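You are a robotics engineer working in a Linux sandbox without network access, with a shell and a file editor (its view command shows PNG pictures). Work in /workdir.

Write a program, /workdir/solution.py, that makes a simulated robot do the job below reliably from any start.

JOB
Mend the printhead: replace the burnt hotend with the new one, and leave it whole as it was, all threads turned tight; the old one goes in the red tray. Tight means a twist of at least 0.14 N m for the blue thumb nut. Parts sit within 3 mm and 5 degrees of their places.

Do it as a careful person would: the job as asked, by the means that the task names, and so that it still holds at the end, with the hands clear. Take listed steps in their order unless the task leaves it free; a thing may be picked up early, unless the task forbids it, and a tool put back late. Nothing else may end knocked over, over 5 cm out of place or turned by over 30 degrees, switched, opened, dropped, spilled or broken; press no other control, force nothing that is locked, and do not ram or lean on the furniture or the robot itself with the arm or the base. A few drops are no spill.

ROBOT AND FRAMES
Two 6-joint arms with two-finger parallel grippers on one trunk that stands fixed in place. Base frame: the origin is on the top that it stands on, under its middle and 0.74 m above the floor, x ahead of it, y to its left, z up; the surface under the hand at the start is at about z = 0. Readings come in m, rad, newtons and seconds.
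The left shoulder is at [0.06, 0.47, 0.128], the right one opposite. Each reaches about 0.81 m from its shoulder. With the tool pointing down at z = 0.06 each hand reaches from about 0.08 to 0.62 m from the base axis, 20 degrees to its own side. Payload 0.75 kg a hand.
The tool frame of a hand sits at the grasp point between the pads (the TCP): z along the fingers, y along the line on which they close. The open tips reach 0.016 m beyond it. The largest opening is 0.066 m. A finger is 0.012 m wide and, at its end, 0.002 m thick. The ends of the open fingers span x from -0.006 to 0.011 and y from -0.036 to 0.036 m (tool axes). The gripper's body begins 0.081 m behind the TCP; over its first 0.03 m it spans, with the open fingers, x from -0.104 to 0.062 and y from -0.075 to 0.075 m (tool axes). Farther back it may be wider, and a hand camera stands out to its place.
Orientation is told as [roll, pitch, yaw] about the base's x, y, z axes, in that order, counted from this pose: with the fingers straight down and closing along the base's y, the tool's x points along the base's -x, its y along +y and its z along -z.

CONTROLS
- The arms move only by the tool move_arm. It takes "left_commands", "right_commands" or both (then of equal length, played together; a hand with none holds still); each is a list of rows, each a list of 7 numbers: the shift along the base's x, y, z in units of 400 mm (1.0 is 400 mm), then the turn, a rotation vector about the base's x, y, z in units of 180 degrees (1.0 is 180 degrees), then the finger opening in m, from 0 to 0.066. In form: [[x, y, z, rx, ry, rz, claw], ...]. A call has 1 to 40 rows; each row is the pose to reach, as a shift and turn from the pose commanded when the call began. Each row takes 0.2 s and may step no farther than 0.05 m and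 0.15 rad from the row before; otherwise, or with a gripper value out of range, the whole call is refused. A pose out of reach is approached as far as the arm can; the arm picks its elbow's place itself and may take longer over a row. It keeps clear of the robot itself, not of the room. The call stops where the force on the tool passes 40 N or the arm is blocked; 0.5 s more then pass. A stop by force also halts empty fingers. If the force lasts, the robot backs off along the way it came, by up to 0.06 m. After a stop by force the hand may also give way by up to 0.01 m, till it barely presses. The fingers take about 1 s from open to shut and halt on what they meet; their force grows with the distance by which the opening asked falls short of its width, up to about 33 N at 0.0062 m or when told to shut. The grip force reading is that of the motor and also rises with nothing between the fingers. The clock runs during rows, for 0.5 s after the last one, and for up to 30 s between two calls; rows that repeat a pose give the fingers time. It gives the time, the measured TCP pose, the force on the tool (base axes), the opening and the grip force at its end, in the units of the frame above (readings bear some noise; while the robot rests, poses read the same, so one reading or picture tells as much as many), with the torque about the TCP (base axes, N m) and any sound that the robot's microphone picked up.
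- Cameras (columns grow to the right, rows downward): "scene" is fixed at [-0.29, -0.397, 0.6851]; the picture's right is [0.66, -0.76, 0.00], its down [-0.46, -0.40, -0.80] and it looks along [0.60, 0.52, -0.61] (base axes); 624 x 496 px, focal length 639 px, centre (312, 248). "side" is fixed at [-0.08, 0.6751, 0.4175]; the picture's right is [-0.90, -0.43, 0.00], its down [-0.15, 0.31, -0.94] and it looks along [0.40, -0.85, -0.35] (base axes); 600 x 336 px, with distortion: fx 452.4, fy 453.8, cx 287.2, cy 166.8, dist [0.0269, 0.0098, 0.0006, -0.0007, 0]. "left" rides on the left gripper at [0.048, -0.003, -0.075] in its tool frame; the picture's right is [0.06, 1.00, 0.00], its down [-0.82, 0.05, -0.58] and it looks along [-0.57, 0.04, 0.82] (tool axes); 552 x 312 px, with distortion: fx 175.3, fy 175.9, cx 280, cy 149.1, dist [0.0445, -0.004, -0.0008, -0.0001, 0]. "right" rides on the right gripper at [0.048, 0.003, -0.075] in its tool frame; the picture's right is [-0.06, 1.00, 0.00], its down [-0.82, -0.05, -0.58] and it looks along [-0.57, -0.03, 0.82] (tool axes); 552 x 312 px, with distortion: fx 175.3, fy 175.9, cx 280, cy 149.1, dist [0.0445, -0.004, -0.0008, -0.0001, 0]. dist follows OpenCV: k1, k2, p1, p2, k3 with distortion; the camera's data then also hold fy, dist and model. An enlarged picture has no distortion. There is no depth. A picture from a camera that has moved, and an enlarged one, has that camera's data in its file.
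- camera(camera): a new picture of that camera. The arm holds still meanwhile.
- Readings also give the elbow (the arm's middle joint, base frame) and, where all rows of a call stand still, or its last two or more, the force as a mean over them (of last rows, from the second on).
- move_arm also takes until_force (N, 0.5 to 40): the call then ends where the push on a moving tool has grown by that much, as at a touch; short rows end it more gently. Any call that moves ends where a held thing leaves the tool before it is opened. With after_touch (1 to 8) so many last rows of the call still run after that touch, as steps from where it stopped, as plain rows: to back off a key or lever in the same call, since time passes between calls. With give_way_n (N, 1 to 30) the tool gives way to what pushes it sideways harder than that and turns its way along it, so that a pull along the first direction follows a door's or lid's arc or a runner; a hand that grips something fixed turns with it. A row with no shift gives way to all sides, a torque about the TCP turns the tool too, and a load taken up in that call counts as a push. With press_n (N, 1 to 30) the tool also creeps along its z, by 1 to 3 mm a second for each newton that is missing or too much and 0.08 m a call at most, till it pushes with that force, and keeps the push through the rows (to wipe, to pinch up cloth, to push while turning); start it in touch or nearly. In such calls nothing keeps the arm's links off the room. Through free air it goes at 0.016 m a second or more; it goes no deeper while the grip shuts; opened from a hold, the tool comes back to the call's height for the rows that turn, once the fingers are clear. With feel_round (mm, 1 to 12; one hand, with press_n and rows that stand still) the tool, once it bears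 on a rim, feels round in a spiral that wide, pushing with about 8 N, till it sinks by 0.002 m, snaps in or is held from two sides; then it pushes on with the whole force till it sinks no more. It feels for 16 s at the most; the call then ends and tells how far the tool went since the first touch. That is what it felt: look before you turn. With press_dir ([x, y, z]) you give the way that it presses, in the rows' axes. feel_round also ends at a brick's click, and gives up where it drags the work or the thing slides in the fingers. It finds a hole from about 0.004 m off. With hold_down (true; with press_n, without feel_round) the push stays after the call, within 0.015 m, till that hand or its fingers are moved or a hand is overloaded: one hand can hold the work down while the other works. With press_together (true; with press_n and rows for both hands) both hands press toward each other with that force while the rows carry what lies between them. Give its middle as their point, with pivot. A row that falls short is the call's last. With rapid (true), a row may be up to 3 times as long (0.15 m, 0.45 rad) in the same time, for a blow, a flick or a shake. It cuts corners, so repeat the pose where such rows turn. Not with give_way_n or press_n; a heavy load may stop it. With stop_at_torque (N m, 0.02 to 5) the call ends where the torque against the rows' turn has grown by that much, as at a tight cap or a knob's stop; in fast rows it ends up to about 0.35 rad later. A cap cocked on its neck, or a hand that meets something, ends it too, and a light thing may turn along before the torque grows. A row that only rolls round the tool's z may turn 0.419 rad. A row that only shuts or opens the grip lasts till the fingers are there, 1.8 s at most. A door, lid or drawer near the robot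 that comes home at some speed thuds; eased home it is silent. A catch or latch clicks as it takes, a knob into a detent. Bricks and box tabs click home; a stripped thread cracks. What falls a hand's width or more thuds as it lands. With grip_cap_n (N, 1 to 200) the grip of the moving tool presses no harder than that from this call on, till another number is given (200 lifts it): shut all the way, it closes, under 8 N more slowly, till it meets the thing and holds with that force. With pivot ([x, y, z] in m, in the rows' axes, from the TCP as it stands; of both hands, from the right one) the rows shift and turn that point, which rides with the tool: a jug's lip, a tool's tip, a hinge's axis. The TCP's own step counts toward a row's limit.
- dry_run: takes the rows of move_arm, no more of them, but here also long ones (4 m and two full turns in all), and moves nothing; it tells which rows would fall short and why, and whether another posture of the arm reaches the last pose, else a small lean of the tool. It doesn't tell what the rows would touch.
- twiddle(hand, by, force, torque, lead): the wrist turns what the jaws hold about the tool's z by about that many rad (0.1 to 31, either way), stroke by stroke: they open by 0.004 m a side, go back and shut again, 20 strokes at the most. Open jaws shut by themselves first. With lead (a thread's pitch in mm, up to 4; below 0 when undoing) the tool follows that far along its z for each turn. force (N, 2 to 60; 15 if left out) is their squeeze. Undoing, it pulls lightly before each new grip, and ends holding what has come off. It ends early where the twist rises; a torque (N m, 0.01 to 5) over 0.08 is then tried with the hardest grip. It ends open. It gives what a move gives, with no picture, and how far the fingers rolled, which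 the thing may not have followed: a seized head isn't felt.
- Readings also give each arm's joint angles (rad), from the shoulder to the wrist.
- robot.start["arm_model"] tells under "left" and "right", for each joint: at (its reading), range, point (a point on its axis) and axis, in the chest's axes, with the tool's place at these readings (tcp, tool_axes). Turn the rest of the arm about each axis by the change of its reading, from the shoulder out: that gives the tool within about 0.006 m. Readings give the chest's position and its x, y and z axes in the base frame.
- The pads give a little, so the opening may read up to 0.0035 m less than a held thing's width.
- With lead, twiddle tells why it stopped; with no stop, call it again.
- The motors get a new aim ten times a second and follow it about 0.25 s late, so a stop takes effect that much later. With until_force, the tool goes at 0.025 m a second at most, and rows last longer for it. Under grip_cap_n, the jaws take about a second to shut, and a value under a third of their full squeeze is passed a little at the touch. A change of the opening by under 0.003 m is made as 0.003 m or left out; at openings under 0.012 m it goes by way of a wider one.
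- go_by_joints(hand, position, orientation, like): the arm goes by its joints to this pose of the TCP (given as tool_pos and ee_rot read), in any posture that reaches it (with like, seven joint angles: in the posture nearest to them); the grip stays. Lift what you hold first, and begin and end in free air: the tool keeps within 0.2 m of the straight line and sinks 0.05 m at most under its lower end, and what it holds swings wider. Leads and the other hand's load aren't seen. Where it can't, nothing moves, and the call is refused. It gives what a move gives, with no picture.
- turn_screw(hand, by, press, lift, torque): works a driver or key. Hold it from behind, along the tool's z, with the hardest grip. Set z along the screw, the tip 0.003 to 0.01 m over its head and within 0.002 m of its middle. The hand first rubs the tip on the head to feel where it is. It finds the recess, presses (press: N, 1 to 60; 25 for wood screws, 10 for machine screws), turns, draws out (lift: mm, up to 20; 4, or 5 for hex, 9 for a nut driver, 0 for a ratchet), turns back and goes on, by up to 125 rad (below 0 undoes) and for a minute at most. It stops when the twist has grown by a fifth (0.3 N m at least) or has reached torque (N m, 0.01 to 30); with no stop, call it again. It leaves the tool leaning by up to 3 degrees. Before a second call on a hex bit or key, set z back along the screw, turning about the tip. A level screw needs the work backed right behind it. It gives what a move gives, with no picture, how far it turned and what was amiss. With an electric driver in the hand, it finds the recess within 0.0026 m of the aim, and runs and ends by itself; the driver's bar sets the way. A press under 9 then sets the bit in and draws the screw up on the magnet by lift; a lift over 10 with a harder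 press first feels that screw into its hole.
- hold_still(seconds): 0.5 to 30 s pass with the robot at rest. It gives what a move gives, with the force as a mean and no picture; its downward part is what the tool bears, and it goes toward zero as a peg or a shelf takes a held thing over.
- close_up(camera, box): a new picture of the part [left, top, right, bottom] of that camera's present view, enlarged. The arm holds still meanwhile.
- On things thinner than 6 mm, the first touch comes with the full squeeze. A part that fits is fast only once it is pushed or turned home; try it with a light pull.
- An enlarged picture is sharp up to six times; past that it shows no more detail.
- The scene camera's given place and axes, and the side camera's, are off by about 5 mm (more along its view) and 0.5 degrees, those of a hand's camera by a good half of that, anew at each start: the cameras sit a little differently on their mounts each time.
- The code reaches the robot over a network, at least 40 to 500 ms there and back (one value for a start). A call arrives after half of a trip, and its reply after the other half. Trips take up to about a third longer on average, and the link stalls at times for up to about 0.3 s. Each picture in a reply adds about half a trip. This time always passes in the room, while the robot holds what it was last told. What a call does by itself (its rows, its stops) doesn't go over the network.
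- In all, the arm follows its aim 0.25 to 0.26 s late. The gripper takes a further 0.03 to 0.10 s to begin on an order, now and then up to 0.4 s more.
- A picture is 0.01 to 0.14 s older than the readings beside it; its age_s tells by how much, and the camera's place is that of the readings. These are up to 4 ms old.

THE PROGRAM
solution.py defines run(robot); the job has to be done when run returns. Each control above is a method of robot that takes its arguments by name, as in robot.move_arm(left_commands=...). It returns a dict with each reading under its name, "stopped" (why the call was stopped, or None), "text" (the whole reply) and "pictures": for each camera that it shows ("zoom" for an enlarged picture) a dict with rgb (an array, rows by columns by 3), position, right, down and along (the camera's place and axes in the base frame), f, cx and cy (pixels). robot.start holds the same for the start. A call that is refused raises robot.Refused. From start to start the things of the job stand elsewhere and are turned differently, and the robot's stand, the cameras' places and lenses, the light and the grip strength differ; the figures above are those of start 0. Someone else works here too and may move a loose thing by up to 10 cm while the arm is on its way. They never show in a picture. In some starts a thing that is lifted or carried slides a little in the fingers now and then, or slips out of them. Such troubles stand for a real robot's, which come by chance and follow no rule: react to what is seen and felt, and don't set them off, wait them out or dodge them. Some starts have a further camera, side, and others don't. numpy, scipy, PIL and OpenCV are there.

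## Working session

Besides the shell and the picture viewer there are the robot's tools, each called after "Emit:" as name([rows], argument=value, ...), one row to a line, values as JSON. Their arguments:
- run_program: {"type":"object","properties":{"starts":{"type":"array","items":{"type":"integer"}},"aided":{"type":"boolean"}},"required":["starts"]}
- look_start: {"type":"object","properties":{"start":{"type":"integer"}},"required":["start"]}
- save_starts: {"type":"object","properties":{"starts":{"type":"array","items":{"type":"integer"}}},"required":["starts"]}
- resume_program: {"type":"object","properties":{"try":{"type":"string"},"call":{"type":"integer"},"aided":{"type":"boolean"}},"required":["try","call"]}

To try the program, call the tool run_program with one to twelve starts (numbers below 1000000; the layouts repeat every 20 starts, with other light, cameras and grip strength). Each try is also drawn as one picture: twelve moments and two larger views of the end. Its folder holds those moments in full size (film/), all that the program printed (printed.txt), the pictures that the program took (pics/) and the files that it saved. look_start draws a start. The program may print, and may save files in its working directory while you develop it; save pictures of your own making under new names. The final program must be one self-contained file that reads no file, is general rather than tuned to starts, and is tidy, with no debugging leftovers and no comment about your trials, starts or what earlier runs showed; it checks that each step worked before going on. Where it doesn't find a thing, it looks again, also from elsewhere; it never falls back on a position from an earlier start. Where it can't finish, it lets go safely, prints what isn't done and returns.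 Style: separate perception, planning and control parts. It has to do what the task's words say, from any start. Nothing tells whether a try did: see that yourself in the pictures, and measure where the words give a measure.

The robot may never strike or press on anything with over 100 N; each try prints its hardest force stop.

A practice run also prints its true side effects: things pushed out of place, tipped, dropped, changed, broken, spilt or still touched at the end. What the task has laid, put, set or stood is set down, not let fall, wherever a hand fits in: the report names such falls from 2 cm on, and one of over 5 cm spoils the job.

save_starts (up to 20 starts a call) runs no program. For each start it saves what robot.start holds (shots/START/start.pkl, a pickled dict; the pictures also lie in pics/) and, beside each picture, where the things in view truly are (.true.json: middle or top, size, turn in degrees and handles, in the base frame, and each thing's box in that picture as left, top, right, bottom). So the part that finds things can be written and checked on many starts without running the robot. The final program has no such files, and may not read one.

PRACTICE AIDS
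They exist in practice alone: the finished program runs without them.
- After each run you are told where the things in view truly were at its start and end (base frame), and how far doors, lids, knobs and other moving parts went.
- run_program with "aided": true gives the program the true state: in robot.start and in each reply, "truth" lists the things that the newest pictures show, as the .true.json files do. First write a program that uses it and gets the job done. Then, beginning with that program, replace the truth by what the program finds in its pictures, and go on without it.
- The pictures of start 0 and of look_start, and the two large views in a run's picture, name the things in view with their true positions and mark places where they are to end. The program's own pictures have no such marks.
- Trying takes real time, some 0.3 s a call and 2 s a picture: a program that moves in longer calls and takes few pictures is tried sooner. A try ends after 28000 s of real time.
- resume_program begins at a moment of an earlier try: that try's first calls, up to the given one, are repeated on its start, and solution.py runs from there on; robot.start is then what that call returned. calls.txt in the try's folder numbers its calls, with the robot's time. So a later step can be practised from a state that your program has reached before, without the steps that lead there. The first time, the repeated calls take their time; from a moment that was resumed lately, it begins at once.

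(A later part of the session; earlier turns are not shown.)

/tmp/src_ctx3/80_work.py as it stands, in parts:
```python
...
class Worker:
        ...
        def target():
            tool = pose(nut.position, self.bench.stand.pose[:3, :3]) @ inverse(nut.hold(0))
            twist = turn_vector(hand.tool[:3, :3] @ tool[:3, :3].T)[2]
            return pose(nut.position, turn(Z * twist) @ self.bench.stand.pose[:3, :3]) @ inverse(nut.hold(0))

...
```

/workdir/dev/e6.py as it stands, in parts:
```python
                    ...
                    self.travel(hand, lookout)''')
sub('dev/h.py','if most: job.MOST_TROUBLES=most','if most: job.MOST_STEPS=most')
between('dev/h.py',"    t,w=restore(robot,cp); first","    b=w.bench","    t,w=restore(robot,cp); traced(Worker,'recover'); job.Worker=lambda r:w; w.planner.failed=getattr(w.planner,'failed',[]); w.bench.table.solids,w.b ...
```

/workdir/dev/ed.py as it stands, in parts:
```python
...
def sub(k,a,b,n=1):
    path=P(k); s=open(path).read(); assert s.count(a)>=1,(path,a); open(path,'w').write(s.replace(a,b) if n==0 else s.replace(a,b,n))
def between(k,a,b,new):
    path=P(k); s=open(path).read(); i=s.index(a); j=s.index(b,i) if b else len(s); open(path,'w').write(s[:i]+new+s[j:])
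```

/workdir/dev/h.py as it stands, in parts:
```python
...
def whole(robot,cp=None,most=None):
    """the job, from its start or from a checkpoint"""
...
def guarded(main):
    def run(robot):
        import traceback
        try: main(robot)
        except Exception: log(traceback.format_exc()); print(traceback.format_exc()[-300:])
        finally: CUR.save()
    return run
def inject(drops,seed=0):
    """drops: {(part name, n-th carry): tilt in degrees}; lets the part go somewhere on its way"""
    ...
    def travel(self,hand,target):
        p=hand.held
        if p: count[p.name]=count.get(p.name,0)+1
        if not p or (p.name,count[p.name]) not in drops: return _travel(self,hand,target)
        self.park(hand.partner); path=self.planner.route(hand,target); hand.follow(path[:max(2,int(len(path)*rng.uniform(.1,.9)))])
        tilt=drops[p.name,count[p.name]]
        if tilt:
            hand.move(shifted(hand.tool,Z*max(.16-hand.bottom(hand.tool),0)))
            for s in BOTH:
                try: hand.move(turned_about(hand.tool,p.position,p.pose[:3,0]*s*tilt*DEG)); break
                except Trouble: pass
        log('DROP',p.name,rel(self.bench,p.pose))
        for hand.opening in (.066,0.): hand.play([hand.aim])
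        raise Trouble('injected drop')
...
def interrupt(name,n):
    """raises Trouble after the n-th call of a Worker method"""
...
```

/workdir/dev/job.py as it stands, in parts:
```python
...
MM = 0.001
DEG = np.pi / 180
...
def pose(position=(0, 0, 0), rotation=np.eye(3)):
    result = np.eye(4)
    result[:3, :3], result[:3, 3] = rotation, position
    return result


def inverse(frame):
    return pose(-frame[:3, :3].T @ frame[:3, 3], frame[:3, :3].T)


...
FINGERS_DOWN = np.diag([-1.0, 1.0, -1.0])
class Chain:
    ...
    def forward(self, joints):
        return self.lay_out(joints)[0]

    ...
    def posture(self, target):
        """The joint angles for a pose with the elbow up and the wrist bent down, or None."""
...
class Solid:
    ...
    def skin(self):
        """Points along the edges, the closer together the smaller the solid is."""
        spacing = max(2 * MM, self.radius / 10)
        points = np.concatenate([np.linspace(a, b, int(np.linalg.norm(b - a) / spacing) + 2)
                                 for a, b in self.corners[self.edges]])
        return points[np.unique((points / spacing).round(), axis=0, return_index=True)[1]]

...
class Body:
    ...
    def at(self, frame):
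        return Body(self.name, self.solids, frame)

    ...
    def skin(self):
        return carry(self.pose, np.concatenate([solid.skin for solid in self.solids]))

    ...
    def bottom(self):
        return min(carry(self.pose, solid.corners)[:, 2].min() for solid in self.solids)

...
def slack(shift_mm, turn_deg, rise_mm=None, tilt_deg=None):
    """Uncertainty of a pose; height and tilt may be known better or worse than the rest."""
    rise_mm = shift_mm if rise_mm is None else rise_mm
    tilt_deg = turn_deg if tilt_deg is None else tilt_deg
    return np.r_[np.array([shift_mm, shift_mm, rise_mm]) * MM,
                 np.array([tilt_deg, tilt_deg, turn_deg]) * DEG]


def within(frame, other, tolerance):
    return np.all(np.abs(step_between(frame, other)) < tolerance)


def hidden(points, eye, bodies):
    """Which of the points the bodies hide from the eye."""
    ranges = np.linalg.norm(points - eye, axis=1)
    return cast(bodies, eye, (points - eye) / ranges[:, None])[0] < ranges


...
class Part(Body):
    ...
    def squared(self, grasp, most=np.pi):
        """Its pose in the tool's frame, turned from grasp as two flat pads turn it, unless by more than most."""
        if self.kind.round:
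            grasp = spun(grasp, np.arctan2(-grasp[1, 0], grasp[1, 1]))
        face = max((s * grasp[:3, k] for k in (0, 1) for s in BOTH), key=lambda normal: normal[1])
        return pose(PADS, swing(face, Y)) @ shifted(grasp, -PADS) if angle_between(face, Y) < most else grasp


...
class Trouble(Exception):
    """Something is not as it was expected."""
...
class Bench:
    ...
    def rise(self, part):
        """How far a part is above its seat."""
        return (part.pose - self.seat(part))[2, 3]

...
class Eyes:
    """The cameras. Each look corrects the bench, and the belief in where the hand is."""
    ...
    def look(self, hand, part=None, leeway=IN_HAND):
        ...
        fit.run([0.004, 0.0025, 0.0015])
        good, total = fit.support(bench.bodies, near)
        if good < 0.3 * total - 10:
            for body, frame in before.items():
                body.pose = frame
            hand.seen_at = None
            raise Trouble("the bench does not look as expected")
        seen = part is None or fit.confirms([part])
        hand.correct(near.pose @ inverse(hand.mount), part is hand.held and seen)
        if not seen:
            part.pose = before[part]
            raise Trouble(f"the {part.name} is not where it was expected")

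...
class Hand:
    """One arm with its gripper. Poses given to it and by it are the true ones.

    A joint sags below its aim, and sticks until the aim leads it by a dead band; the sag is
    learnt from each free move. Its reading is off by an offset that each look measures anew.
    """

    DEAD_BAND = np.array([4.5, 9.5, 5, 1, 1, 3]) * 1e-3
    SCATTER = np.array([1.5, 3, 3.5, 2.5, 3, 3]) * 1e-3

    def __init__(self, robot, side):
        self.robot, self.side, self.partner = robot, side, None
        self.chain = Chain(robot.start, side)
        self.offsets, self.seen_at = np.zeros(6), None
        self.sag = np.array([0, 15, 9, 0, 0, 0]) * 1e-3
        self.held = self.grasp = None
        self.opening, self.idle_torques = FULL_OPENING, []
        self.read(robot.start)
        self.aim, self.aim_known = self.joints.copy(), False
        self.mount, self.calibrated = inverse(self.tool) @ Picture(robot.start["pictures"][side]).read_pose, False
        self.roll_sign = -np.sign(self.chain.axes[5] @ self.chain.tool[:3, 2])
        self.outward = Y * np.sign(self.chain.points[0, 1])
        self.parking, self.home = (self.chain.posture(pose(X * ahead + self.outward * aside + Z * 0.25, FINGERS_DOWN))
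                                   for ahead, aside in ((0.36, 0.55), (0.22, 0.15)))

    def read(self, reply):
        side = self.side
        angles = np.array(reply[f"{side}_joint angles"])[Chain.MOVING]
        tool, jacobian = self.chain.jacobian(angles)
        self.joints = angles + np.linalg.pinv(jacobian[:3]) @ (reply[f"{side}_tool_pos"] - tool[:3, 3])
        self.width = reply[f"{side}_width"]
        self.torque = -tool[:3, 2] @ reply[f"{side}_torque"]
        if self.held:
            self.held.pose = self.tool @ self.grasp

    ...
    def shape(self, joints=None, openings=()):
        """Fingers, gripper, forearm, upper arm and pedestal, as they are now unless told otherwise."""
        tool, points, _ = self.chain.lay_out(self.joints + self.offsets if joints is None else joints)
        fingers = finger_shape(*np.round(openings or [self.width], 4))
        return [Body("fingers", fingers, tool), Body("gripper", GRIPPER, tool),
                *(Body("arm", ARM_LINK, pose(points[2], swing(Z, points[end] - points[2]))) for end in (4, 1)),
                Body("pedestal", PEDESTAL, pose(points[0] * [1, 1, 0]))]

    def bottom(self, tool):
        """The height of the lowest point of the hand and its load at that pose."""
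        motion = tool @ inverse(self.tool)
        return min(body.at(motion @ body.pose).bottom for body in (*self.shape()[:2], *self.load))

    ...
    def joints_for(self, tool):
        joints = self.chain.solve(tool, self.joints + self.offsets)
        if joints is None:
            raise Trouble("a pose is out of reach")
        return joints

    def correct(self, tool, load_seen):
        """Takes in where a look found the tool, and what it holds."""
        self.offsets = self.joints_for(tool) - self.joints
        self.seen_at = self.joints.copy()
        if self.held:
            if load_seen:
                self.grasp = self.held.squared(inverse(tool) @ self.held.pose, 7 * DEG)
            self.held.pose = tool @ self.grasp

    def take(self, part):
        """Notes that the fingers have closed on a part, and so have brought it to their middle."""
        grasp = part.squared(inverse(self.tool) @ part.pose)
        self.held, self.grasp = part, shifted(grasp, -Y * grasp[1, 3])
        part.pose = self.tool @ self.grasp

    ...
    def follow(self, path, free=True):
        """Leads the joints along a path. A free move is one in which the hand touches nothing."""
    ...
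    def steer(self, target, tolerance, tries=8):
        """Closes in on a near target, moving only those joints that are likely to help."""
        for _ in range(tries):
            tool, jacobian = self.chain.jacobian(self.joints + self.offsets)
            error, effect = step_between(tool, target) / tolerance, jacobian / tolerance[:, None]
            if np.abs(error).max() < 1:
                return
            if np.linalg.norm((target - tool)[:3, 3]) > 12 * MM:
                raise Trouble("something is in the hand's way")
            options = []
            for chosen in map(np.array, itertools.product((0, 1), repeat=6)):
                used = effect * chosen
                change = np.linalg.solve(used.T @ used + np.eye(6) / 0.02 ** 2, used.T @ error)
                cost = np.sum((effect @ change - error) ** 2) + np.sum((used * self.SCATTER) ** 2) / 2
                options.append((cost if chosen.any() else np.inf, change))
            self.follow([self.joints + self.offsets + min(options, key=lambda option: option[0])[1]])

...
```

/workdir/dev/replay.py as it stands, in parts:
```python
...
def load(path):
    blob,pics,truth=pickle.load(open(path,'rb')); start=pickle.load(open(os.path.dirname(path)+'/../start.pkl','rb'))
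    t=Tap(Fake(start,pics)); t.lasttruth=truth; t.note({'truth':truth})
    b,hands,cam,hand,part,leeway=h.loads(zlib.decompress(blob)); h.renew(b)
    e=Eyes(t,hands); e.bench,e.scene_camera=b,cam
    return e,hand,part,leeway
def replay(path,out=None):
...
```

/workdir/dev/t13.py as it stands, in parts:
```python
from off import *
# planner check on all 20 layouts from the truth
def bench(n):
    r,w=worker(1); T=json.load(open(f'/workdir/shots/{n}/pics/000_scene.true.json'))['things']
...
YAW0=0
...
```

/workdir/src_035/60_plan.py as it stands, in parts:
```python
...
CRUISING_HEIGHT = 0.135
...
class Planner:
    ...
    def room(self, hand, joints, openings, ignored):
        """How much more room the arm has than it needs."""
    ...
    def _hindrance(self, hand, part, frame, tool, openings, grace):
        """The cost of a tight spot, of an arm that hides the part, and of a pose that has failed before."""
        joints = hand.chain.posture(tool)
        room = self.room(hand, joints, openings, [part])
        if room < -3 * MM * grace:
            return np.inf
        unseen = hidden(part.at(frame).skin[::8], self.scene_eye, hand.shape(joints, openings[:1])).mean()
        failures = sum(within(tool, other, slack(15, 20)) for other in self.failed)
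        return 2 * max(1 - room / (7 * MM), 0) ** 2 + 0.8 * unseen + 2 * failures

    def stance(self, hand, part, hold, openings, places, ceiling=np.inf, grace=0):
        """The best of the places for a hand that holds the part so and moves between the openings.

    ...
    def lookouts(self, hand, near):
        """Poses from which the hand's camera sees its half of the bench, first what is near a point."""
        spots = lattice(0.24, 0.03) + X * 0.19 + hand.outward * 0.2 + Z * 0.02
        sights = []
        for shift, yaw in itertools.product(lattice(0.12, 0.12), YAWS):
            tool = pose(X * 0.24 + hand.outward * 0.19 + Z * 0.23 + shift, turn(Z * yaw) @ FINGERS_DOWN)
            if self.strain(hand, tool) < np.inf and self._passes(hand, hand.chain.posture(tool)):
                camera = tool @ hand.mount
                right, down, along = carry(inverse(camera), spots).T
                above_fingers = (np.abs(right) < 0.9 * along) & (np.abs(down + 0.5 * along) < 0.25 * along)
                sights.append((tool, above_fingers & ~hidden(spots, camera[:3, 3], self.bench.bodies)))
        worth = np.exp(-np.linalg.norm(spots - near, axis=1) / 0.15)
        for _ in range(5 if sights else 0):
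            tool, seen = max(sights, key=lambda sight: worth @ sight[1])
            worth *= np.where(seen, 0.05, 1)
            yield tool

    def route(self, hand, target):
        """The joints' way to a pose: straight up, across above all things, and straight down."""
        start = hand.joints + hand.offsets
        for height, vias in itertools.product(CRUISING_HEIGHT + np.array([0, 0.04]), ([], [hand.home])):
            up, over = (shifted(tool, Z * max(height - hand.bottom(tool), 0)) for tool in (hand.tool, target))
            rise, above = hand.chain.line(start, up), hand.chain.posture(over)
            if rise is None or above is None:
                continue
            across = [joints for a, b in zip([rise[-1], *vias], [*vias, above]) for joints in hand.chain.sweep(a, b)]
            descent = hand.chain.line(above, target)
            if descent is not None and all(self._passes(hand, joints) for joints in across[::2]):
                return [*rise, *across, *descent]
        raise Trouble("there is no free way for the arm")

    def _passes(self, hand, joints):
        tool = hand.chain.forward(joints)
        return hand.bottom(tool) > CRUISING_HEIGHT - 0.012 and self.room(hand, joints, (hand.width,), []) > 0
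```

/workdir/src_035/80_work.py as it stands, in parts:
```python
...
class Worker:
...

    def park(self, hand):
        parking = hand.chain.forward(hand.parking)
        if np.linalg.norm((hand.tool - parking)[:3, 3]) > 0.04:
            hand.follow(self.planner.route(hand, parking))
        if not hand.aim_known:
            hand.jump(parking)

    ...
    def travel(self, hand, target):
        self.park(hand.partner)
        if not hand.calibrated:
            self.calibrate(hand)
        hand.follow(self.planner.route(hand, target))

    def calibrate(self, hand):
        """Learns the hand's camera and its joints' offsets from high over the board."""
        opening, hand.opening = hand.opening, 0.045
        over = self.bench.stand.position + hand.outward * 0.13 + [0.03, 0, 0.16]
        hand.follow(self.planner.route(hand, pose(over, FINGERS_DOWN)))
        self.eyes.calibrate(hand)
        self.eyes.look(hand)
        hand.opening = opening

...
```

```bash
cd /workdir/dev; python3 - <<'E'
from ed import *
# offsets recalled from the most similar posture
sub('70','''Its reading is off by an offset that each look measures anew.
''','''Its reading is off by an offset that depends on the posture, and
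    that each look measures anew.
''')
sub('70','self.offsets, self.seen_at = np.zeros(6), None','self.offsets, self.seen_at, self.sightings = np.zeros(6), None, []')
between('70','    def correct(self','    def take(','''    def correct(self, tool, clear, load_seen):
        """Takes in where a look found the tool, and what it holds; a clear look is remembered."""
        self.offsets = self.joints_for(tool) - self.joints
        self.seen_at = self.joints.copy()
        if clear:
            self.sightings.append((self.seen_at, self.offsets))
        if self.held:
            if load_seen:
                self.grasp = self.held.squared(inverse(tool) @ self.held.pose, 7 * DEG)
            self.held.pose = tool @ self.grasp

    def recall(self, target):
        """Takes up the offsets that were seen in the posture most like that for a target."""
        joints = self.chain.posture(target)
        if self.sightings and joints is not None:
            _, self.offsets = min(self.sightings, key=lambda sighting: np.linalg.norm((sighting[0] - joints)[:5]))
        if self.held:
            self.held.pose = self.tool @ self.grasp

''')
sub('50','hand.correct(near.pose @ inverse(hand.mount), part is hand.held and seen)','hand.correct(near.pose @ inverse(hand.mount), seen and good > max(60, 0.6 * total), seen and part is hand.held)')
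sub('80','''    def park(self, hand):
''','''    def cruise(self, hand, target):
        hand.recall(target)
        hand.follow(self.planner.route(hand, target))

    def park(self, hand):
''')
sub('80','            hand.follow(self.planner.route(hand, parking))','            self.cruise(hand, parking)')
sub('80','''            self.calibrate(hand)
        hand.follow(self.planner.route(hand, target))''','''            self.calibrate(hand)
        self.cruise(hand, target)''')
sub('80','hand.follow(self.planner.route(hand, pose(over, FINGERS_DOWN)))','self.cruise(hand, pose(over, FINGERS_DOWN))')
# a pose that failed thrice is given up
sub('60','''        if room < -3 * MM * grace:
            return np.inf
        unseen = hidden(part.at(frame).skin[::8], self.scene_eye, hand.shape(joints, openings[:1])).mean()
        failures = sum(within(tool, other, slack(15, 20)) for other in self.failed)
''','''        failures = sum(within(tool, other, slack(15, 20)) for other in self.failed)
        if room < -3 * MM * grace or failures > 3:
            return np.inf
        unseen = hidden(part.at(frame).skin[::8], self.scene_eye, hand.shape(joints, openings[:1])).mean()
''')
# routes may lead out of a tight spot
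sub('60','self._passes(hand, hand.chain.posture(tool)):','self.room(hand, hand.chain.posture(tool), (hand.width,), []) > 0:')
sub('60','all(self._passes(hand, joints) for joints in across[::2]):','self._is_free(hand, [rise[-1], *across[1::2]]):')
between('60','    def _passes(',None,'''    def _is_free(self, hand, path):
        """Whether a way keeps high and clear of all things; it may lead out of a tight spot."""
        rooms = [self.room(hand, joints, (hand.width,), []) for joints in path]
        return (all(hand.bottom(hand.chain.forward(joints)) > CRUISING_HEIGHT - 0.012 for joints in path)
                and all(room > min(before, 0) for before, room in zip(rooms, rooms[1:])))
''')
# steering does not push on
sub('70','''        self.torque = -tool''','''        self.push = np.linalg.norm(reply[f"{side}_wrist_force"])
        self.torque = -tool''')
sub('70','''            if np.abs(error).max() < 1:
                return
            if np.linalg.norm((target - tool)[:3, 3]) > 12 * MM:
                raise Trouble("something is in the hand's way")
''','''            if np.linalg.norm((target - tool)[:3, 3]) > 12 * MM:
                raise Trouble("something is in the hand's way")
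            if np.abs(error).max() < 1 or self.push > self.FIRM_TOUCH:
                return
''')
sub('70','''"""Closes in on a near target, moving''','''"""Closes in on a near target unless it meets something, moving''')
sub('70','''3, 3]) * 1e-3

    def __init__''','''3, 3]) * 1e-3
    FIRM_TOUCH = 22

    def __init__''')
sub('dev/h.py','self.park(hand.partner); path=','self.park(hand.partner); hand.recall(target); path=')
sub('dev/replay.py','    e=Eyes(t,hands)','    for x in hands: x.__dict__.setdefault("sightings",[])\n    e=Eyes(t,hands)')
E
cd ..; python3 build.py; awk 'length>120 {print FILENAME": "FNR": "length}' src/*.py; sed -n '/def lookouts/,$p' src/60_plan.py; sed -n '/^class Worker/,/def withdraw/p' src/80_work.py; cat dev/t30.py
```

```text
2049 lines
    def lookouts(self, hand, near):
        """Poses from which the hand's camera sees its half of the bench, first what is near a point."""
        spots = lattice(0.24, 0.03) + X * 0.19 + hand.outward * 0.2 + Z * 0.02
        sights = []
        for shift, yaw in itertools.product(lattice(0.12, 0.12), YAWS):
            tool = pose(X * 0.24 + hand.outward * 0.19 + Z * 0.23 + shift, turn(Z * yaw) @ FINGERS_DOWN)
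            if self.strain(hand, tool) < np.inf and self.room(hand, hand.chain.posture(tool), (hand.width,), []) > 0:
                camera = tool @ hand.mount
                right, down, along = carry(inverse(camera), spots).T
                above_fingers = (np.abs(right) < 0.9 * along) & (np.abs(down + 0.5 * along) < 0.25 * along)
                sights.append((tool, above_fingers & ~hidden(spots, camera[:3, 3], self.bench.bodies)))
        worth = np.exp(-np.linalg.norm(spots - near, axis=1) / 0.15)
        for _ in range(5 if sights else 0):
            tool, seen = max(sights, key=lambda sight: worth @ sight[1])
            worth *= np.where(seen, 0.05, 1)
            yield tool

    def route(self, hand, target):
        """The joints' way to a pose: straight up, across above all things, and straight down."""
        start = hand.joints + hand.offsets
        for height, vias in itertools.product(CRUISING_HEIGHT + np.array([0, 0.04]), ([], [hand.home])):
            up, over = (shifted(tool, Z * max(height - hand.bottom(tool), 0)) for tool in (hand.tool, target))
            rise, above = hand.chain.line(start, up), hand.chain.posture(over)
            if rise is None or above is None:
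                continue
            across = [joints for a, b in zip([rise[-1], *vias], [*vias, above]) for joints in hand.chain.sweep(a, b)]
            descent = hand.chain.line(above, target)
            if descent is not None and self._is_free(hand, [rise[-1], *across[1::2]]):
                return [*rise, *across, *descent]
        raise Trouble("there is no free way for the arm")

    def _is_free(self, hand, path):
        """Whether a way keeps high and clear of all things; it may lead out of a tight spot."""
        rooms = [self.room(hand, joints, (hand.width,), []) for joints in path]
        return (all(hand.bottom(hand.chain.forward(joints)) > CRUISING_HEIGHT - 0.012 for joints in path)
                and all(room > min(before, 0) for before, room in zip(rooms, rooms[1:])))
class Worker:
    """Picks and puts, with a look before and after each contact."""

    def __init__(self, robot):
        self.hands = left, right = Hand(robot, "left"), Hand(robot, "right")
        left.partner, right.partner = right, left
        self.eyes = Eyes(robot, self.hands)
        self.bench = self.planner = None

    def get_ready(self):
        for hand in self.hands:
            hand.jump(hand.chain.forward(hand.parking))
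        self.bench = self.eyes.survey()
        self.planner = Planner(self.bench, self.hands, self.eyes.scene_camera[:3, 3])

    def holder(self, part):
        return next((hand for hand in self.hands if hand.held is part), None)

    # ---- knowing where things are

    def cruise(self, hand, target):
        hand.recall(target)
        hand.follow(self.planner.route(hand, target))

    def park(self, hand):
        parking = hand.chain.forward(hand.parking)
        if np.linalg.norm((hand.tool - parking)[:3, 3]) > 0.04:
            self.cruise(hand, parking)
        if not hand.aim_known:
            hand.jump(parking)

    def withdraw(self, hand):
"""planner test: t30.py first last [rand]"""
from t13 import *
import t13
from multiprocessing import Pool
def move(w,part,pl,pitches=False,**k):
    P,b=w.planner,w.bench; T=P.transfer(part,part.pose,pl,pitches,**k)
    if T.hand is None: return None
    H=T.hand; H.joints=H.parking.copy(); H.width=T.opening
    P.route(H,shifted(T.tool,Z*.045)); H.joints=H.chain.posture(T.tool); H.take(part); b.remove(part); H.width=T.width
    fr=P.place_for_load(H,pl)
    if fr is None: raise Trouble('nostance')
    c=fr@inverse(H.grasp); P.route(H,shifted(c,Z*.03)); H.joints=H.parking.copy(); H.held=None; part.pose=fr; b.loose.append(part)
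    POSES.append((H.side,T.tool)); POSES.append((H.side,c))
    return f'{H.side[0]}{T.cost:.1f}'+'*'*(T.opening>T.width+.0141)
POSES=[]
def one(k):
    t13.YAW0=90 if k in (13,19) else -90; w=bench(k%20); b,P=w.bench,w.planner; out=[]; rng=np.random.default_rng(k); t0=time.time(); POSES.clear()
    try:
        def jog(part):
            home=part.position
            for _ in range(200):
                g=home+turn(Z*rng.uniform(0,7))@X*rng.uniform(.03,.1); b.remove(part); g[2]=b.height_under(g[None])[0]
                fr=part.resting(turn(Z*rng.uniform(0,7))@LYING,g); o=[x for x in b.bodies if x not in (b.board,b.table)]+[Body('f',[*BOARD[1:],*BOARD_EDGES],b.board.pose)]
                if g[2]<.013 and g[0]>.03 and gap([part.at(fr)],o)>.004: part.pose=fr; break
            b.loose.append(part)
        if k>=20: jog(b.new)
        out.append('N@'+str((carry(inverse(b.stand.pose),b.new.position)/MM).round().astype(int)[:2].tolist())+f' y{np.degrees(np.arctan2(*b.new.axis[1::-1])):.0f}')
        for nut in b.nuts: r=move(w,nut,P.free_places(nut,UPRIGHT),True); out+=['NUT FAIL'] if r is None else []
        out.append('C:'+str(move(w,b.cover,P.free_places(b.cover,UPRIGHT))))
        out.append('B:'+str(move(w,b.burnt,P.tray_places(b.burnt))))
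        goal=[(0,b.seat(b.new))]
        for att in range(4):
            r=move(w,b.new,goal,grace=min(att,1))
            if r: break
            for n,pl in enumerate(P.stopovers(b.new,goal,False)):
                s=move(w,b.new,pl) or move(w,b.new,pl,grace=1,approaches=STRAIGHT+ASKEW)
                if s: break
            out.append(f'S{n}:{s}'+str((carry(inverse(b.stand.pose),b.new.position)/MM).round().astype(int)[:2].tolist()))
            if not s: break
        out.append(f'N:{r}')
        b.remove(b.new); b.built_in.append(b.new)
        r=move(w,b.cover,[(0,b.seat(b.cover))]); b.remove(b.cover); b.built_in.append(b.cover); out+=['COVER BACK FAIL']*(r is None)
        for nut in b.nuts: r=move(w,nut,[(0,b.seat(nut))],True); b.remove(nut); b.built_in.append(nut); out+=['NUT BACK FAIL']*(r is None)
    except Trouble as e: out.append('FAIL '+str(e))
    return f"{k} {' '.join(out)} {time.time()-t0:.0f}s",list(POSES)
if __name__=='__main__':
    allp=[]
    with Pool(2) as Q:
        for r,p in Q.imap(one,range(int(sys.argv[1]),int(sys.argv[2]))): print(r,flush=True); allp+=p
    pickle.dump(allp,open(f'/tmp/poses_{sys.argv[1]}.pkl','wb'))
```

```bash
cd /workdir/dev; export OMP_NUM_THREADS=1 OPENBLAS_NUM_THREADS=1; time timeout 560 python3 t30.py 0 20 2>&1 | tail -22
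```

```text
0 N@[-84, 113] y81 C:l2.5 B:r6.7 N:l7.1 39s
1 N@[-13, -114] y29 C:l3.4 B:r6.7 S0:r20.5[79, -240] N:r7.6 70s
2 N@[-28, -93] y-73 C:l2.1 B:r7.4 N:r7.3 40s
3 N@[-55, 177] y31 C:l3.9 B:r6.7 S0:l21.5[19, 156] N:l8.4 58s
4 N@[-65, 106] y-97 C:l3.8 B:r6.5 S0:l19.6[-137, 216] N:l7.0 53s
5 N@[-14, 127] y-136 C:l3.1 B:r7.0 S0:l20.4*[19, 216] N:l7.1 57s
6 N@[-45, 197] y172 C:l3.3 B:r6.7 S0:l19.2[-137, 96] N:l6.5 52s
7 N@[-16, -116] y140 C:l2.2 B:r6.8 S0:r20.8[79, -240] N:r7.9 50s
8 N@[-78, 187] y5 C:r3.6 B:r6.4 S0:l17.2[7, 120] N:l7.2 52s
9 N@[-89, 110] y32 C:l3.0 B:r7.1 N:l6.9 36s
10 N@[-61, 153] y142 C:l3.6 B:r6.6 S0:l20.4[-137, 156] N:l7.4 55s
11 N@[-159, 8] y-1 C:l3.2 B:r6.8 N:l7.1 36s
12 N@[-137, 173] y-6 C:l2.3 B:r6.9 S0:l17.0[-137, 156] N:l6.5 52s
13 N@[-207, 211] y80 C:l2.5 B:r7.3 S0:l29.3*[-137, 96] N:l6.8 56s
14 N@[-57, 186] y50 C:l3.9 B:r6.6 S0:l21.4[-17, 108] N:l7.5 54s
15 N@[-20, -99] y103 C:l2.0 B:r6.8 S0:r19.9[79, -240] N:r7.6 51s
16 N@[-68, 151] y-107 C:l3.8 B:r6.5 S0:l19.7[-137, 156] N:l7.1 59s
17 N@[-7, 189] y-12 C:l3.7 B:r6.8 S0:l18.9[31, 192] N:l7.4 57s
18 N@[-24, 129] y-134 C:l4.0 B:r6.6 S0:l21.0[19, 132] N:l7.6 63s
19 N@[-131, 47] y126 C:l3.5 B:r6.8 S0:l29.9*[43, 228] N:l7.8 72s
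real	9m3.271s
user	17m29.970s
sys	0m0.325s
```

```bash
cd /workdir; cat > solution.py <<'E'
import sys; sys.path.insert(0,'/workdir/dev')
from h import *
S=int(os.getcwd().split('start')[-1]); N,C,B,W='thumb nut','fan cover','burnt hotend','new hotend'
drops,stop={121:({(W,1):40,(N,3):50},None),135:({(C,1):45,(N,4):70},('ease_past',4)),
124:({(N,1):40,(W,2):0},('centre_on',20)),125:({(C,2):0,(N,3):0},('wind',7)),126:({(N,2):70,(B,1):0},('ease_past',2)),
127:({(W,1):0,(N,4):40},('push_home',2)),128:({(C,1):70,(N,1):0},('comes_off',3)),129:({(W,1):30,(C,2):40},('wind',1)),
130:({(N,3):30,(N,4):0},('centre_on',8)),138:({(B,1):0,(C,1):0},('ease_past',5))}[S]
inject(drops,S)
if stop: interrupt(*stop)
run=guarded(lambda robot: whole(robot,most=22))
E
rm -rf src_036; cp -r src src_036
```

```text
(no output)
```

Emit:
run_program(starts=[121,135,124,125,126,127,128,129,130,138], aided=true)

```text
start 121: the program ran to its end; ended at 1869 s after 1155 calls; force stops 0; side effects: none; picture: runs/036_start121/film.png
truly, at the start (base frame, m): new hotend middle [0.272, -0.044, 0.023], turned 119.0 degrees; orange fan cover middle [0.285, 0.07, 0.087], turned -90.0 degrees; blue thumb nut middle [0.285, 0.108, 0.108], turned -90.0 degrees; blue thumb nut middle [0.285, 0.032, 0.108], turned -90.0 degrees; burnt hotend middle [0.285, 0.07, 0.074], turned -90.0 degrees; head scrap top [0.27, -0.135, 0.016], turned -90.0 degrees; red tray middle [0.27, -0.135, 0.024], turned -90.0 degrees; printhead middle [0.285, 0.07, 0.06], turned -90.0 degrees; printhead kit board middle [0.3, 0.07, 0.019], turned -90.0 degrees; leaflet middle [0.596, -0.014, 0.133], turned -87.0 degrees; blue cloth middle [0.314, 0.515, 0.023], its own corners [[0.237, 0.539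, 0.001], [0.244, 0.426, 0.007], [0.391, 0.549, 0.001], [0.298, 0.576, 0.018]], 21% lying open
truly, at the end (base frame, m): new hotend middle [0.285, 0.07, 0.074], turned 7.0 degrees; orange fan cover middle [0.285, 0.07, 0.087], turned -90.0 degrees; blue thumb nut middle [0.285, 0.108, 0.108], turned -73.0 degrees; blue thumb nut middle [0.285, 0.032, 0.108], turned 73.0 degrees; burnt hotend middle [0.269, -0.135, 0.027], turned -90.0 degrees; head scrap top [0.27, -0.135, 0.016], turned -90.0 degrees; blue cloth middle [0.314, 0.515, 0.023], its own corners [[0.237, 0.539, 0.001], [0.244, 0.426, 0.007], [0.391, 0.549, 0.001], [0.298, 0.576, 0.018]], 21% lying open; leaflet middle [0.594, -0.85, 0.333], turned -90.0 degrees
Trouble: injected drop.
Trouble: injected drop.
Trouble: the thumb nut does not lie as it seemed to.
Trouble: the thumb nut slid in the fingers.
Trouble: the thumb nut slid in the fingers.
The hotend is replaced, the cover is on and both nuts are tight.

start 135: the program ran to its end; ended at 1941 s after 1334 calls; force stops 0; side effects: none; picture: runs/036_start135/film.png
truly, at the start (base frame, m): new hotend middle [0.215, -0.029, 0.023], turned -167.0 degrees; orange fan cover middle [0.235, 0.07, 0.087], turned -90.0 degrees; blue thumb nut middle [0.235, 0.108, 0.108], turned -90.0 degrees; blue thumb nut middle [0.235, 0.032, 0.108], turned -90.0 degrees; burnt hotend middle [0.235, 0.07, 0.074], turned -90.0 degrees; head scrap top [0.22, -0.135, 0.016], turned -90.0 degrees; printhead middle [0.235, 0.07, 0.06], turned -90.0 degrees; red tray middle [0.22, -0.135, 0.024], turned -90.0 degrees; printhead kit board middle [0.25, 0.07, 0.019], turned -90.0 degrees; leaflet middle [0.497, 0.062, 0.133], turned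 -88.0 degrees; blue cloth middle [0.264, 0.515, 0.023], its own corners [[0.187, 0.539, 0.001], [0.194, 0.426, 0.007], [0.341, 0.549, 0.001], [0.248, 0.576, 0.018]], 21% lying open
truly, at the end (base frame, m): new hotend middle [0.219, -0.028, 0.023], turned -167.0 degrees; orange fan cover middle [0.212, 0.186, 0.037], turned 19.0 degrees; blue thumb nut middle [0.278, 0.189, 0.019], turned 58.0 degrees; blue thumb nut middle [0.23, 0.178, 0.019], turned -102.0 degrees; burnt hotend middle [0.235, 0.071, 0.074], turned -90.0 degrees; head scrap top [0.22, -0.135, 0.016], turned -90.0 degrees; blue cloth middle [0.264, 0.515, 0.023], its own corners [[0.187, 0.539, 0.001], [0.194, 0.426, 0.007], [0.341, 0.549, 0.001], [0.248, 0.576, 0.018]], 21% lying open; leaflet middle [0.544, -0.85, 0.333], turned -90.0 degrees
Trouble: injected drop.
Trouble: the thumb nut is not in sight.
Trouble: the thumb nut is not in sight.
Trouble: the thumb nut is not in sight.
Trouble: the thumb nut is not in sight.
Trouble: the thumb nut is not in sight.
Trouble: the thumb nut is not in sight.
Trouble: the thumb nut is not in sight.
Trouble: the thumb nut is not in sight.
Trouble: the thumb nut is not in sight.
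Trouble: the thumb nut is not in sight.
Trouble: the thumb nut is not in sight.
Trouble: the thumb nut is not in sight.
Trouble: the thumb nut is not in sight.
Trouble: the thumb nut is not in sight.
Trouble: the thumb nut is not in sight.
Trouble: the thumb nut is not in sight.
Trouble: the thumb nut is not in sight.
Trouble: the thumb nut is not in sight.
Trouble: the thumb nut is not in sight.
Not done: lay the burnt hotend in the tray; fit the new hotend; fit the fan cover; screw a thumb nut tight; take off the thumb nut; screw a thumb nut tight

start 124: the program ran to its end; ended at 2131 s after 1191 calls; force stops 0; side effects: none; picture: runs/036_start124/film.png
truly, at the start (base frame, m): new hotend middle [0.22, 0.076, 0.023], turned -7.0 degrees; orange fan cover middle [0.285, -0.03, 0.087], turned -90.0 degrees; blue thumb nut middle [0.285, 0.008, 0.108], turned -90.0 degrees; blue thumb nut middle [0.285, -0.068, 0.108], turned -90.0 degrees; burnt hotend middle [0.285, -0.03, 0.074], turned -90.0 degrees; head scrap top [0.27, -0.235, 0.016], turned -90.0 degrees; printhead middle [0.285, -0.03, 0.06], turned -90.0 degrees; printhead kit board middle [0.3, -0.03, 0.019], turned -90.0 degrees; red tray middle [0.27, -0.235, 0.024], turned -90.0 degrees; leaflet middle [0.574, -0.145, 0.133], turned -88.0 degrees; blue cloth middle [0.314, 0.415, 0.023], its own corners [[0.237, 0.438, 0.001], [0.244, 0.326, 0.007], [0.391, 0.449, 0.001], [0.298, 0.476, 0.018]], 21% lying open
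truly, at the end (base frame, m): new hotend middle [0.282, -0.03, 0.077], turned 145.0 degrees; orange fan cover middle [0.282, -0.03, 0.09], turned -91.0 degrees; blue thumb nut middle [0.352, -0.149, 0.019], turned 159.0 degrees; blue thumb nut middle [0.224, -0.089, 0.021], turned 111.0 degrees; burnt hotend middle [0.27, -0.233, 0.027], turned 0.0 degrees; head scrap top [0.27, -0.235, 0.016], turned -90.0 degrees; blue cloth middle [0.314, 0.415, 0.023], its own corners [[0.237, 0.438, 0.001], [0.244, 0.326, 0.007], [0.391, 0.449, 0.001], [0.298, 0.476, 0.018]], 21% lying open; red tray middle [0.27, -0.235, 0.024], turned -90.0 degrees
Trouble: injected drop.
Trouble: injected drop.
Trouble: the thumb nut does not lie as it seemed to.
Trouble: the thumb nut does not lie as it seemed to.
Trouble: the thumb nut slid in the fingers.
Trouble: neither hand can move the thumb nut.
Trouble: neither hand can move the thumb nut.
Trouble: neither hand can move the thumb nut.
Trouble: injected after centre_on.
Trouble: neither hand reaches the thumb nut.
Trouble: neither hand reaches the thumb nut.
Trouble: neither hand reaches the thumb nut.
Trouble: neither hand reaches the thumb nut.
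Trouble: neither hand reaches the thumb nut.
Trouble: neither hand reaches the thumb nut.
Trouble: the thumb nut is not where it was expected.
Trouble: the thumb nut does not lie as it seemed to.
Not done: screw a thumb nut tight; screw a thumb nut tight

start 125: the program ran to its end; ended at 2397 s after 1050 calls; force stops 0; side effects: none; picture: runs/036_start125/film.png
truly, at the start (base frame, m): new hotend middle [0.221, 0.197, 0.023], turned -46.0 degrees; orange fan cover middle [0.235, 0.07, 0.087], turned -90.0 degrees; blue thumb nut middle [0.235, 0.108, 0.108], turned -90.0 degrees; blue thumb nut middle [0.235, 0.032, 0.108], turned -90.0 degrees; burnt hotend middle [0.235, 0.07, 0.074], turned -90.0 degrees; head scrap top [0.22, -0.135, 0.016], turned -90.0 degrees; leaflet middle [0.515, 0.052, 0.133], turned -99.0 degrees; red tray middle [0.22, -0.135, 0.024], turned -90.0 degrees; printhead middle [0.235, 0.07, 0.06], turned -90.0 degrees; printhead kit board middle [0.25, 0.07, 0.019], turned -90.0 degrees; blue cloth middle [0.264, 0.515, 0.023], its own corners [[0.187, 0.539, 0.001], [0.194, 0.426, 0.007], [0.341, 0.549, 0.001], [0.248, 0.576, 0.018]], 21% lying open
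truly, at the end (base frame, m): new hotend middle [0.235, 0.07, 0.074], turned 37.0 degrees; orange fan cover middle [0.276, 0.134, 0.039], turned -105.0 degrees; blue thumb nut middle [0.301, 0.321, 0.019], turned 48.0 degrees; blue thumb nut middle [0.313, 0.053, 0.019], turned -164.0 degrees; burnt hotend middle [0.218, -0.129, 0.027], turned 91.0 degrees; head scrap top [0.22, -0.135, 0.016], turned -90.0 degrees; blue cloth middle [0.264, 0.515, 0.023], its own corners [[0.187, 0.539, 0.001], [0.194, 0.426, 0.007], [0.341, 0.549, 0.001], [0.248, 0.576, 0.018]], 21% lying open; leaflet middle [0.544, -0.85, 0.333], turned -90.0 degrees
Trouble: the arm stopped: stopped in row 9 (left hand): the held thing left the tool; the commanded pose is now the measured one.
Trouble: the thumb nut slipped out.
Trouble: the arm stopped: stopped in row 7 (left hand): the held thing left the tool; the commanded pose is now the measured one.
Trouble: injected drop.
Trouble: the fan cover is not where it was expected.
Trouble: the fan cover is not where it was expected.
Trouble: neither hand can move the fan cover.
Trouble: the fan cover is not in sight.
Trouble: the fan cover is not where it was expected.
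Trouble: the fan cover is not in sight.
Trouble: the fan cover is not in sight.
Trouble: the fan cover is not in sight.
Trouble: the fan cover is not where it was expected.
Trouble: the fan cover is not where it was expected.
Trouble: the fan cover is not in sight.
Trouble: the fan cover is not in sight.
Trouble: the fan cover is not in sight.
Trouble: the arm stopped: out of reach.
Not done: screw a thumb nut tight; screw a thumb nut tight; fit the fan cover

start 126: the program ran to its end; ended at 1178 s after 887 calls; force stops 0; side effects: hot end burnt was dropped, not set down; picture: runs/036_start126/film.png
truly, at the start (base frame, m): new hotend middle [0.24, 0.217, 0.025], turned -98.0 degrees; orange fan cover middle [0.285, 0.02, 0.087], turned -90.0 degrees; blue thumb nut middle [0.285, 0.058, 0.108], turned -90.0 degrees; blue thumb nut middle [0.285, -0.018, 0.108], turned -90.0 degrees; burnt hotend middle [0.285, 0.02, 0.074], turned -90.0 degrees; head scrap top [0.27, -0.185, 0.016], turned -90.0 degrees; red tray middle [0.27, -0.185, 0.024], turned -90.0 degrees; printhead middle [0.285, 0.02, 0.06], turned -90.0 degrees; printhead kit board middle [0.3, 0.02, 0.019], turned -90.0 degrees; leaflet middle [0.576, -0.108, 0.133], turned -99.0 degrees; blue cloth middle [0.314, 0.465, 0.023], its own corners [[0.237, 0.489, 0.001], [0.244, 0.376, 0.007], [0.391, 0.499, 0.001], [0.298, 0.526, 0.018]], 21% lying open
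truly, at the end (base frame, m): new hotend middle [0.286, 0.019, 0.074], turned -9.0 degrees; orange fan cover middle [0.286, 0.019, 0.087], turned -90.0 degrees; blue thumb nut middle [0.286, 0.058, 0.108], turned -171.0 degrees; blue thumb nut middle [0.285, -0.018, 0.108], turned 89.0 degrees; burnt hotend middle [0.243, -0.166, 0.027], turned -171.0 degrees; head scrap top [0.27, -0.184, 0.016], turned -90.0 degrees; blue cloth middle [0.314, 0.465, 0.023], its own corners [[0.237, 0.489, 0.001], [0.244, 0.376, 0.007], [0.391, 0.499, 0.001], [0.298, 0.526, 0.018]], 21% lying open; leaflet middle [0.594, -0.9, 0.333], turned -90.0 degrees; red tray middle [0.27, -0.184, 0.024], turned -90.0 degrees
Trouble: injected drop.
Trouble: injected drop.
Trouble: injected after ease_past.
The hotend is replaced, the cover is on and both nuts are tight.

start 127: the program ran to its end; ended at 1779 s after 1098 calls; force stops 0; side effects: none; picture: runs/036_start127/film.png
truly, at the start (base frame, m): new hotend middle [0.219, -0.046, 0.023], turned -130.0 degrees; orange fan cover middle [0.235, 0.07, 0.087], turned -90.0 degrees; blue thumb nut middle [0.235, 0.108, 0.108], turned -90.0 degrees; blue thumb nut middle [0.235, 0.032, 0.108], turned -90.0 degrees; burnt hotend middle [0.235, 0.07, 0.074], turned -90.0 degrees; head scrap top [0.22, -0.135, 0.016], turned -90.0 degrees; printhead middle [0.235, 0.07, 0.06], turned -90.0 degrees; red tray middle [0.22, -0.135, 0.024], turned -90.0 degrees; printhead kit board middle [0.25, 0.07, 0.019], turned -90.0 degrees; leaflet middle [0.528, 0.123, 0.133], turned -82.0 degrees; blue cloth middle [0.264, 0.515, 0.023], its own corners [[0.187, 0.538, 0.001], [0.194, 0.426, 0.007], [0.341, 0.549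, 0.001], [0.248, 0.576, 0.018]], 21% lying open
truly, at the end (base frame, m): new hotend middle [0.235, 0.07, 0.074], turned 143.0 degrees; orange fan cover middle [0.235, 0.07, 0.087], turned -90.0 degrees; blue thumb nut middle [0.235, 0.108, 0.108], turned -113.0 degrees; blue thumb nut middle [0.235, 0.032, 0.108], turned 114.0 degrees; burnt hotend middle [0.219, -0.141, 0.027], turned -90.0 degrees; head scrap top [0.22, -0.136, 0.016], turned -90.0 degrees; blue cloth middle [0.264, 0.515, 0.023], its own corners [[0.187, 0.538, 0.001], [0.194, 0.426, 0.007], [0.341, 0.549, 0.001], [0.248, 0.576, 0.018]], 21% lying open; leaflet middle [0.544, -0.85, 0.333], turned -90.0 degrees
Trouble: injected drop.
Trouble: injected after push_home.
Trouble: injected drop.
The hotend is replaced, the cover is on and both nuts are tight.

start 128: the program ran to its end; ended at 1583 s after 1010 calls; force stops 0; side effects: none; picture: runs/036_start128/film.png
truly, at the start (base frame, m): new hotend middle [0.207, 0.157, 0.023], turned 95.0 degrees; orange fan cover middle [0.285, -0.03, 0.087], turned -90.0 degrees; blue thumb nut middle [0.285, 0.008, 0.108], turned -90.0 degrees; blue thumb nut middle [0.285, -0.068, 0.108], turned -90.0 degrees; burnt hotend middle [0.285, -0.03, 0.074], turned -90.0 degrees; head scrap top [0.27, -0.235, 0.016], turned -90.0 degrees; red tray middle [0.27, -0.235, 0.024], turned -90.0 degrees; printhead middle [0.285, -0.03, 0.06], turned -90.0 degrees; printhead kit board middle [0.3, -0.03, 0.019], turned -90.0 degrees; leaflet middle [0.581, -0.029, 0.133], turned -83.0 degrees; blue cloth middle [0.314, 0.415, 0.023], its own corners [[0.237, 0.439, 0.001], [0.244, 0.326, 0.007], [0.391, 0.449, 0.001],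 [0.298, 0.476, 0.018]], 21% lying open
truly, at the end (base frame, m): new hotend middle [0.286, -0.03, 0.074], turned 12.0 degrees; orange fan cover middle [0.285, -0.03, 0.087], turned -90.0 degrees; blue thumb nut middle [0.285, 0.008, 0.108], turned 113.0 degrees; blue thumb nut middle [0.286, -0.068, 0.108], turned -164.0 degrees; burnt hotend middle [0.265, -0.238, 0.027], turned -120.0 degrees; head scrap top [0.27, -0.235, 0.016], turned -90.0 degrees; blue cloth middle [0.314, 0.415, 0.023], its own corners [[0.237, 0.439, 0.001], [0.244, 0.326, 0.007], [0.391, 0.449, 0.001], [0.298, 0.476, 0.018]], 21% lying open; red tray middle [0.27, -0.235, 0.024], turned -90.0 degrees
Trouble: injected drop.
Trouble: injected after comes_off.
Trouble: injected drop.
The hotend is replaced, the cover is on and both nuts are tight.

start 129: the program ran to its end; ended at 1392 s after 989 calls; force stops 0; side effects: none; picture: runs/036_start129/film.png
truly, at the start (base frame, m): new hotend middle [0.146, 0.18, 0.023], turned 122.0 degrees; orange fan cover middle [0.235, 0.07, 0.087], turned -90.0 degrees; blue thumb nut middle [0.235, 0.108, 0.108], turned -90.0 degrees; blue thumb nut middle [0.235, 0.032, 0.108], turned -90.0 degrees; burnt hotend middle [0.235, 0.07, 0.074], turned -90.0 degrees; head scrap top [0.22, -0.135, 0.016], turned -90.0 degrees; leaflet middle [0.525, 0.011, 0.133], turned -86.0 degrees; printhead middle [0.235, 0.07, 0.06], turned -90.0 degrees; red tray middle [0.22, -0.135, 0.024], turned -90.0 degrees; printhead kit board middle [0.25, 0.07, 0.019], turned -90.0 degrees; blue cloth middle [0.264, 0.515, 0.023], its own corners [[0.187, 0.538, 0.001], [0.194, 0.426, 0.007], [0.341, 0.549, 0.001], [0.248, 0.576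, 0.018]], 21% lying open
truly, at the end (base frame, m): new hotend middle [0.234, 0.07, 0.074], turned 9.0 degrees; orange fan cover middle [0.235, 0.07, 0.087], turned 90.0 degrees; blue thumb nut middle [0.235, 0.108, 0.108], turned 123.0 degrees; blue thumb nut middle [0.234, 0.032, 0.108], turned 114.0 degrees; burnt hotend middle [0.219, -0.14, 0.027], turned -90.0 degrees; head scrap top [0.22, -0.134, 0.016], turned -90.0 degrees; blue cloth middle [0.264, 0.515, 0.023], its own corners [[0.187, 0.538, 0.001], [0.194, 0.426, 0.007], [0.341, 0.549, 0.001], [0.248, 0.576, 0.018]], 21% lying open; leaflet middle [0.544, -0.85, 0.333], turned -90.0 degrees
Trouble: injected drop.
Trouble: injected drop.
Trouble: injected after wind.
The hotend is replaced, the cover is on and both nuts are tight.

start 130: the program ran to its end; ended at 1517 s after 951 calls; force stops 0; side effects: none; picture: runs/036_start130/film.png
truly, at the start (base frame, m): new hotend middle [0.224, 0.173, 0.023], turned -128.0 degrees; orange fan cover middle [0.285, 0.02, 0.087], turned -90.0 degrees; blue thumb nut middle [0.285, 0.058, 0.108], turned -90.0 degrees; blue thumb nut middle [0.285, -0.018, 0.108], turned -90.0 degrees; burnt hotend middle [0.285, 0.02, 0.074], turned -90.0 degrees; head scrap top [0.27, -0.185, 0.016], turned -90.0 degrees; red tray middle [0.27, -0.185, 0.024], turned -90.0 degrees; printhead middle [0.285, 0.02, 0.06], turned -90.0 degrees; printhead kit board middle [0.3, 0.02, 0.019], turned -90.0 degrees; leaflet middle [0.557, -0.043, 0.133], turned -93.0 degrees; blue cloth middle [0.314, 0.465, 0.023], its own corners [[0.237, 0.488, 0.001], [0.244, 0.376, 0.007], [0.391, 0.499, 0.001], [0.298, 0.526, 0.018]], 21% lying open
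truly, at the end (base frame, m): new hotend middle [0.285, 0.02, 0.074], turned 11.0 degrees; orange fan cover middle [0.285, 0.02, 0.087], turned -90.0 degrees; blue thumb nut middle [0.285, 0.058, 0.108], turned 84.0 degrees; blue thumb nut middle [0.285, -0.018, 0.108], turned -142.0 degrees; burnt hotend middle [0.27, -0.179, 0.027], turned 90.0 degrees; head scrap top [0.27, -0.185, 0.016], turned -90.0 degrees; blue cloth middle [0.314, 0.465, 0.023], its own corners [[0.237, 0.488, 0.001], [0.244, 0.376, 0.007], [0.391, 0.499, 0.001], [0.298, 0.526, 0.018]], 21% lying open; leaflet middle [0.594, -0.9, 0.333], turned -90.0 degrees
Trouble: injected after centre_on.
Trouble: injected drop.
Trouble: injected drop.
The hotend is replaced, the cover is on and both nuts are tight.

start 138: the program ran to its end; ended at 1938 s after 1142 calls; force stops 0; side effects: none; picture: runs/036_start138/film.png
truly, at the start (base frame, m): new hotend middle [0.261, 0.149, 0.023], turned -44.0 degrees; orange fan cover middle [0.285, 0.02, 0.087], turned -90.0 degrees; blue thumb nut middle [0.285, 0.058, 0.108], turned -90.0 degrees; blue thumb nut middle [0.285, -0.018, 0.108], turned -90.0 degrees; burnt hotend middle [0.285, 0.02, 0.074], turned -90.0 degrees; head scrap top [0.27, -0.185, 0.016], turned -90.0 degrees; red tray middle [0.27, -0.185, 0.024], turned -90.0 degrees; printhead middle [0.285, 0.02, 0.06], turned -90.0 degrees; printhead kit board middle [0.3, 0.02, 0.019], turned -90.0 degrees; leaflet middle [0.574, 0.072, 0.133], turned -96.0 degrees; blue cloth middle [0.314, 0.465, 0.023], its own corners [[0.237, 0.489, 0.001], [0.244, 0.376, 0.007], [0.391, 0.499, 0.001], [0.298, 0.526, 0.018]], 21% lying open
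truly, at the end (base frame, m): new hotend middle [0.286, 0.019, 0.074], turned -13.0 degrees; orange fan cover middle [0.286, 0.019, 0.087], turned 90.0 degrees; blue thumb nut middle [0.285, 0.058, 0.108], turned 130.0 degrees; blue thumb nut middle [0.285, -0.018, 0.108], turned 55.0 degrees; burnt hotend middle [0.271, -0.193, 0.027], turned -89.0 degrees; head scrap top [0.27, -0.185, 0.016], turned -90.0 degrees; blue cloth middle [0.314, 0.465, 0.023], its own corners [[0.237, 0.489, 0.001], [0.244, 0.376, 0.007], [0.391, 0.499, 0.001], [0.298, 0.526, 0.018]], 21% lying open; leaflet middle [0.594, -0.9, 0.333], turned -90.0 degrees; red tray middle [0.27, -0.185, 0.024], turned -90.0 degrees
Trouble: injected drop.
Trouble: the fan cover is not in sight.
Trouble: the fan cover is not in sight.
Trouble: the fan cover is not in sight.
Trouble: injected drop.
Trouble: injected after ease_past.
The hotend is replaced, the cover is on and both nuts are tight.
```

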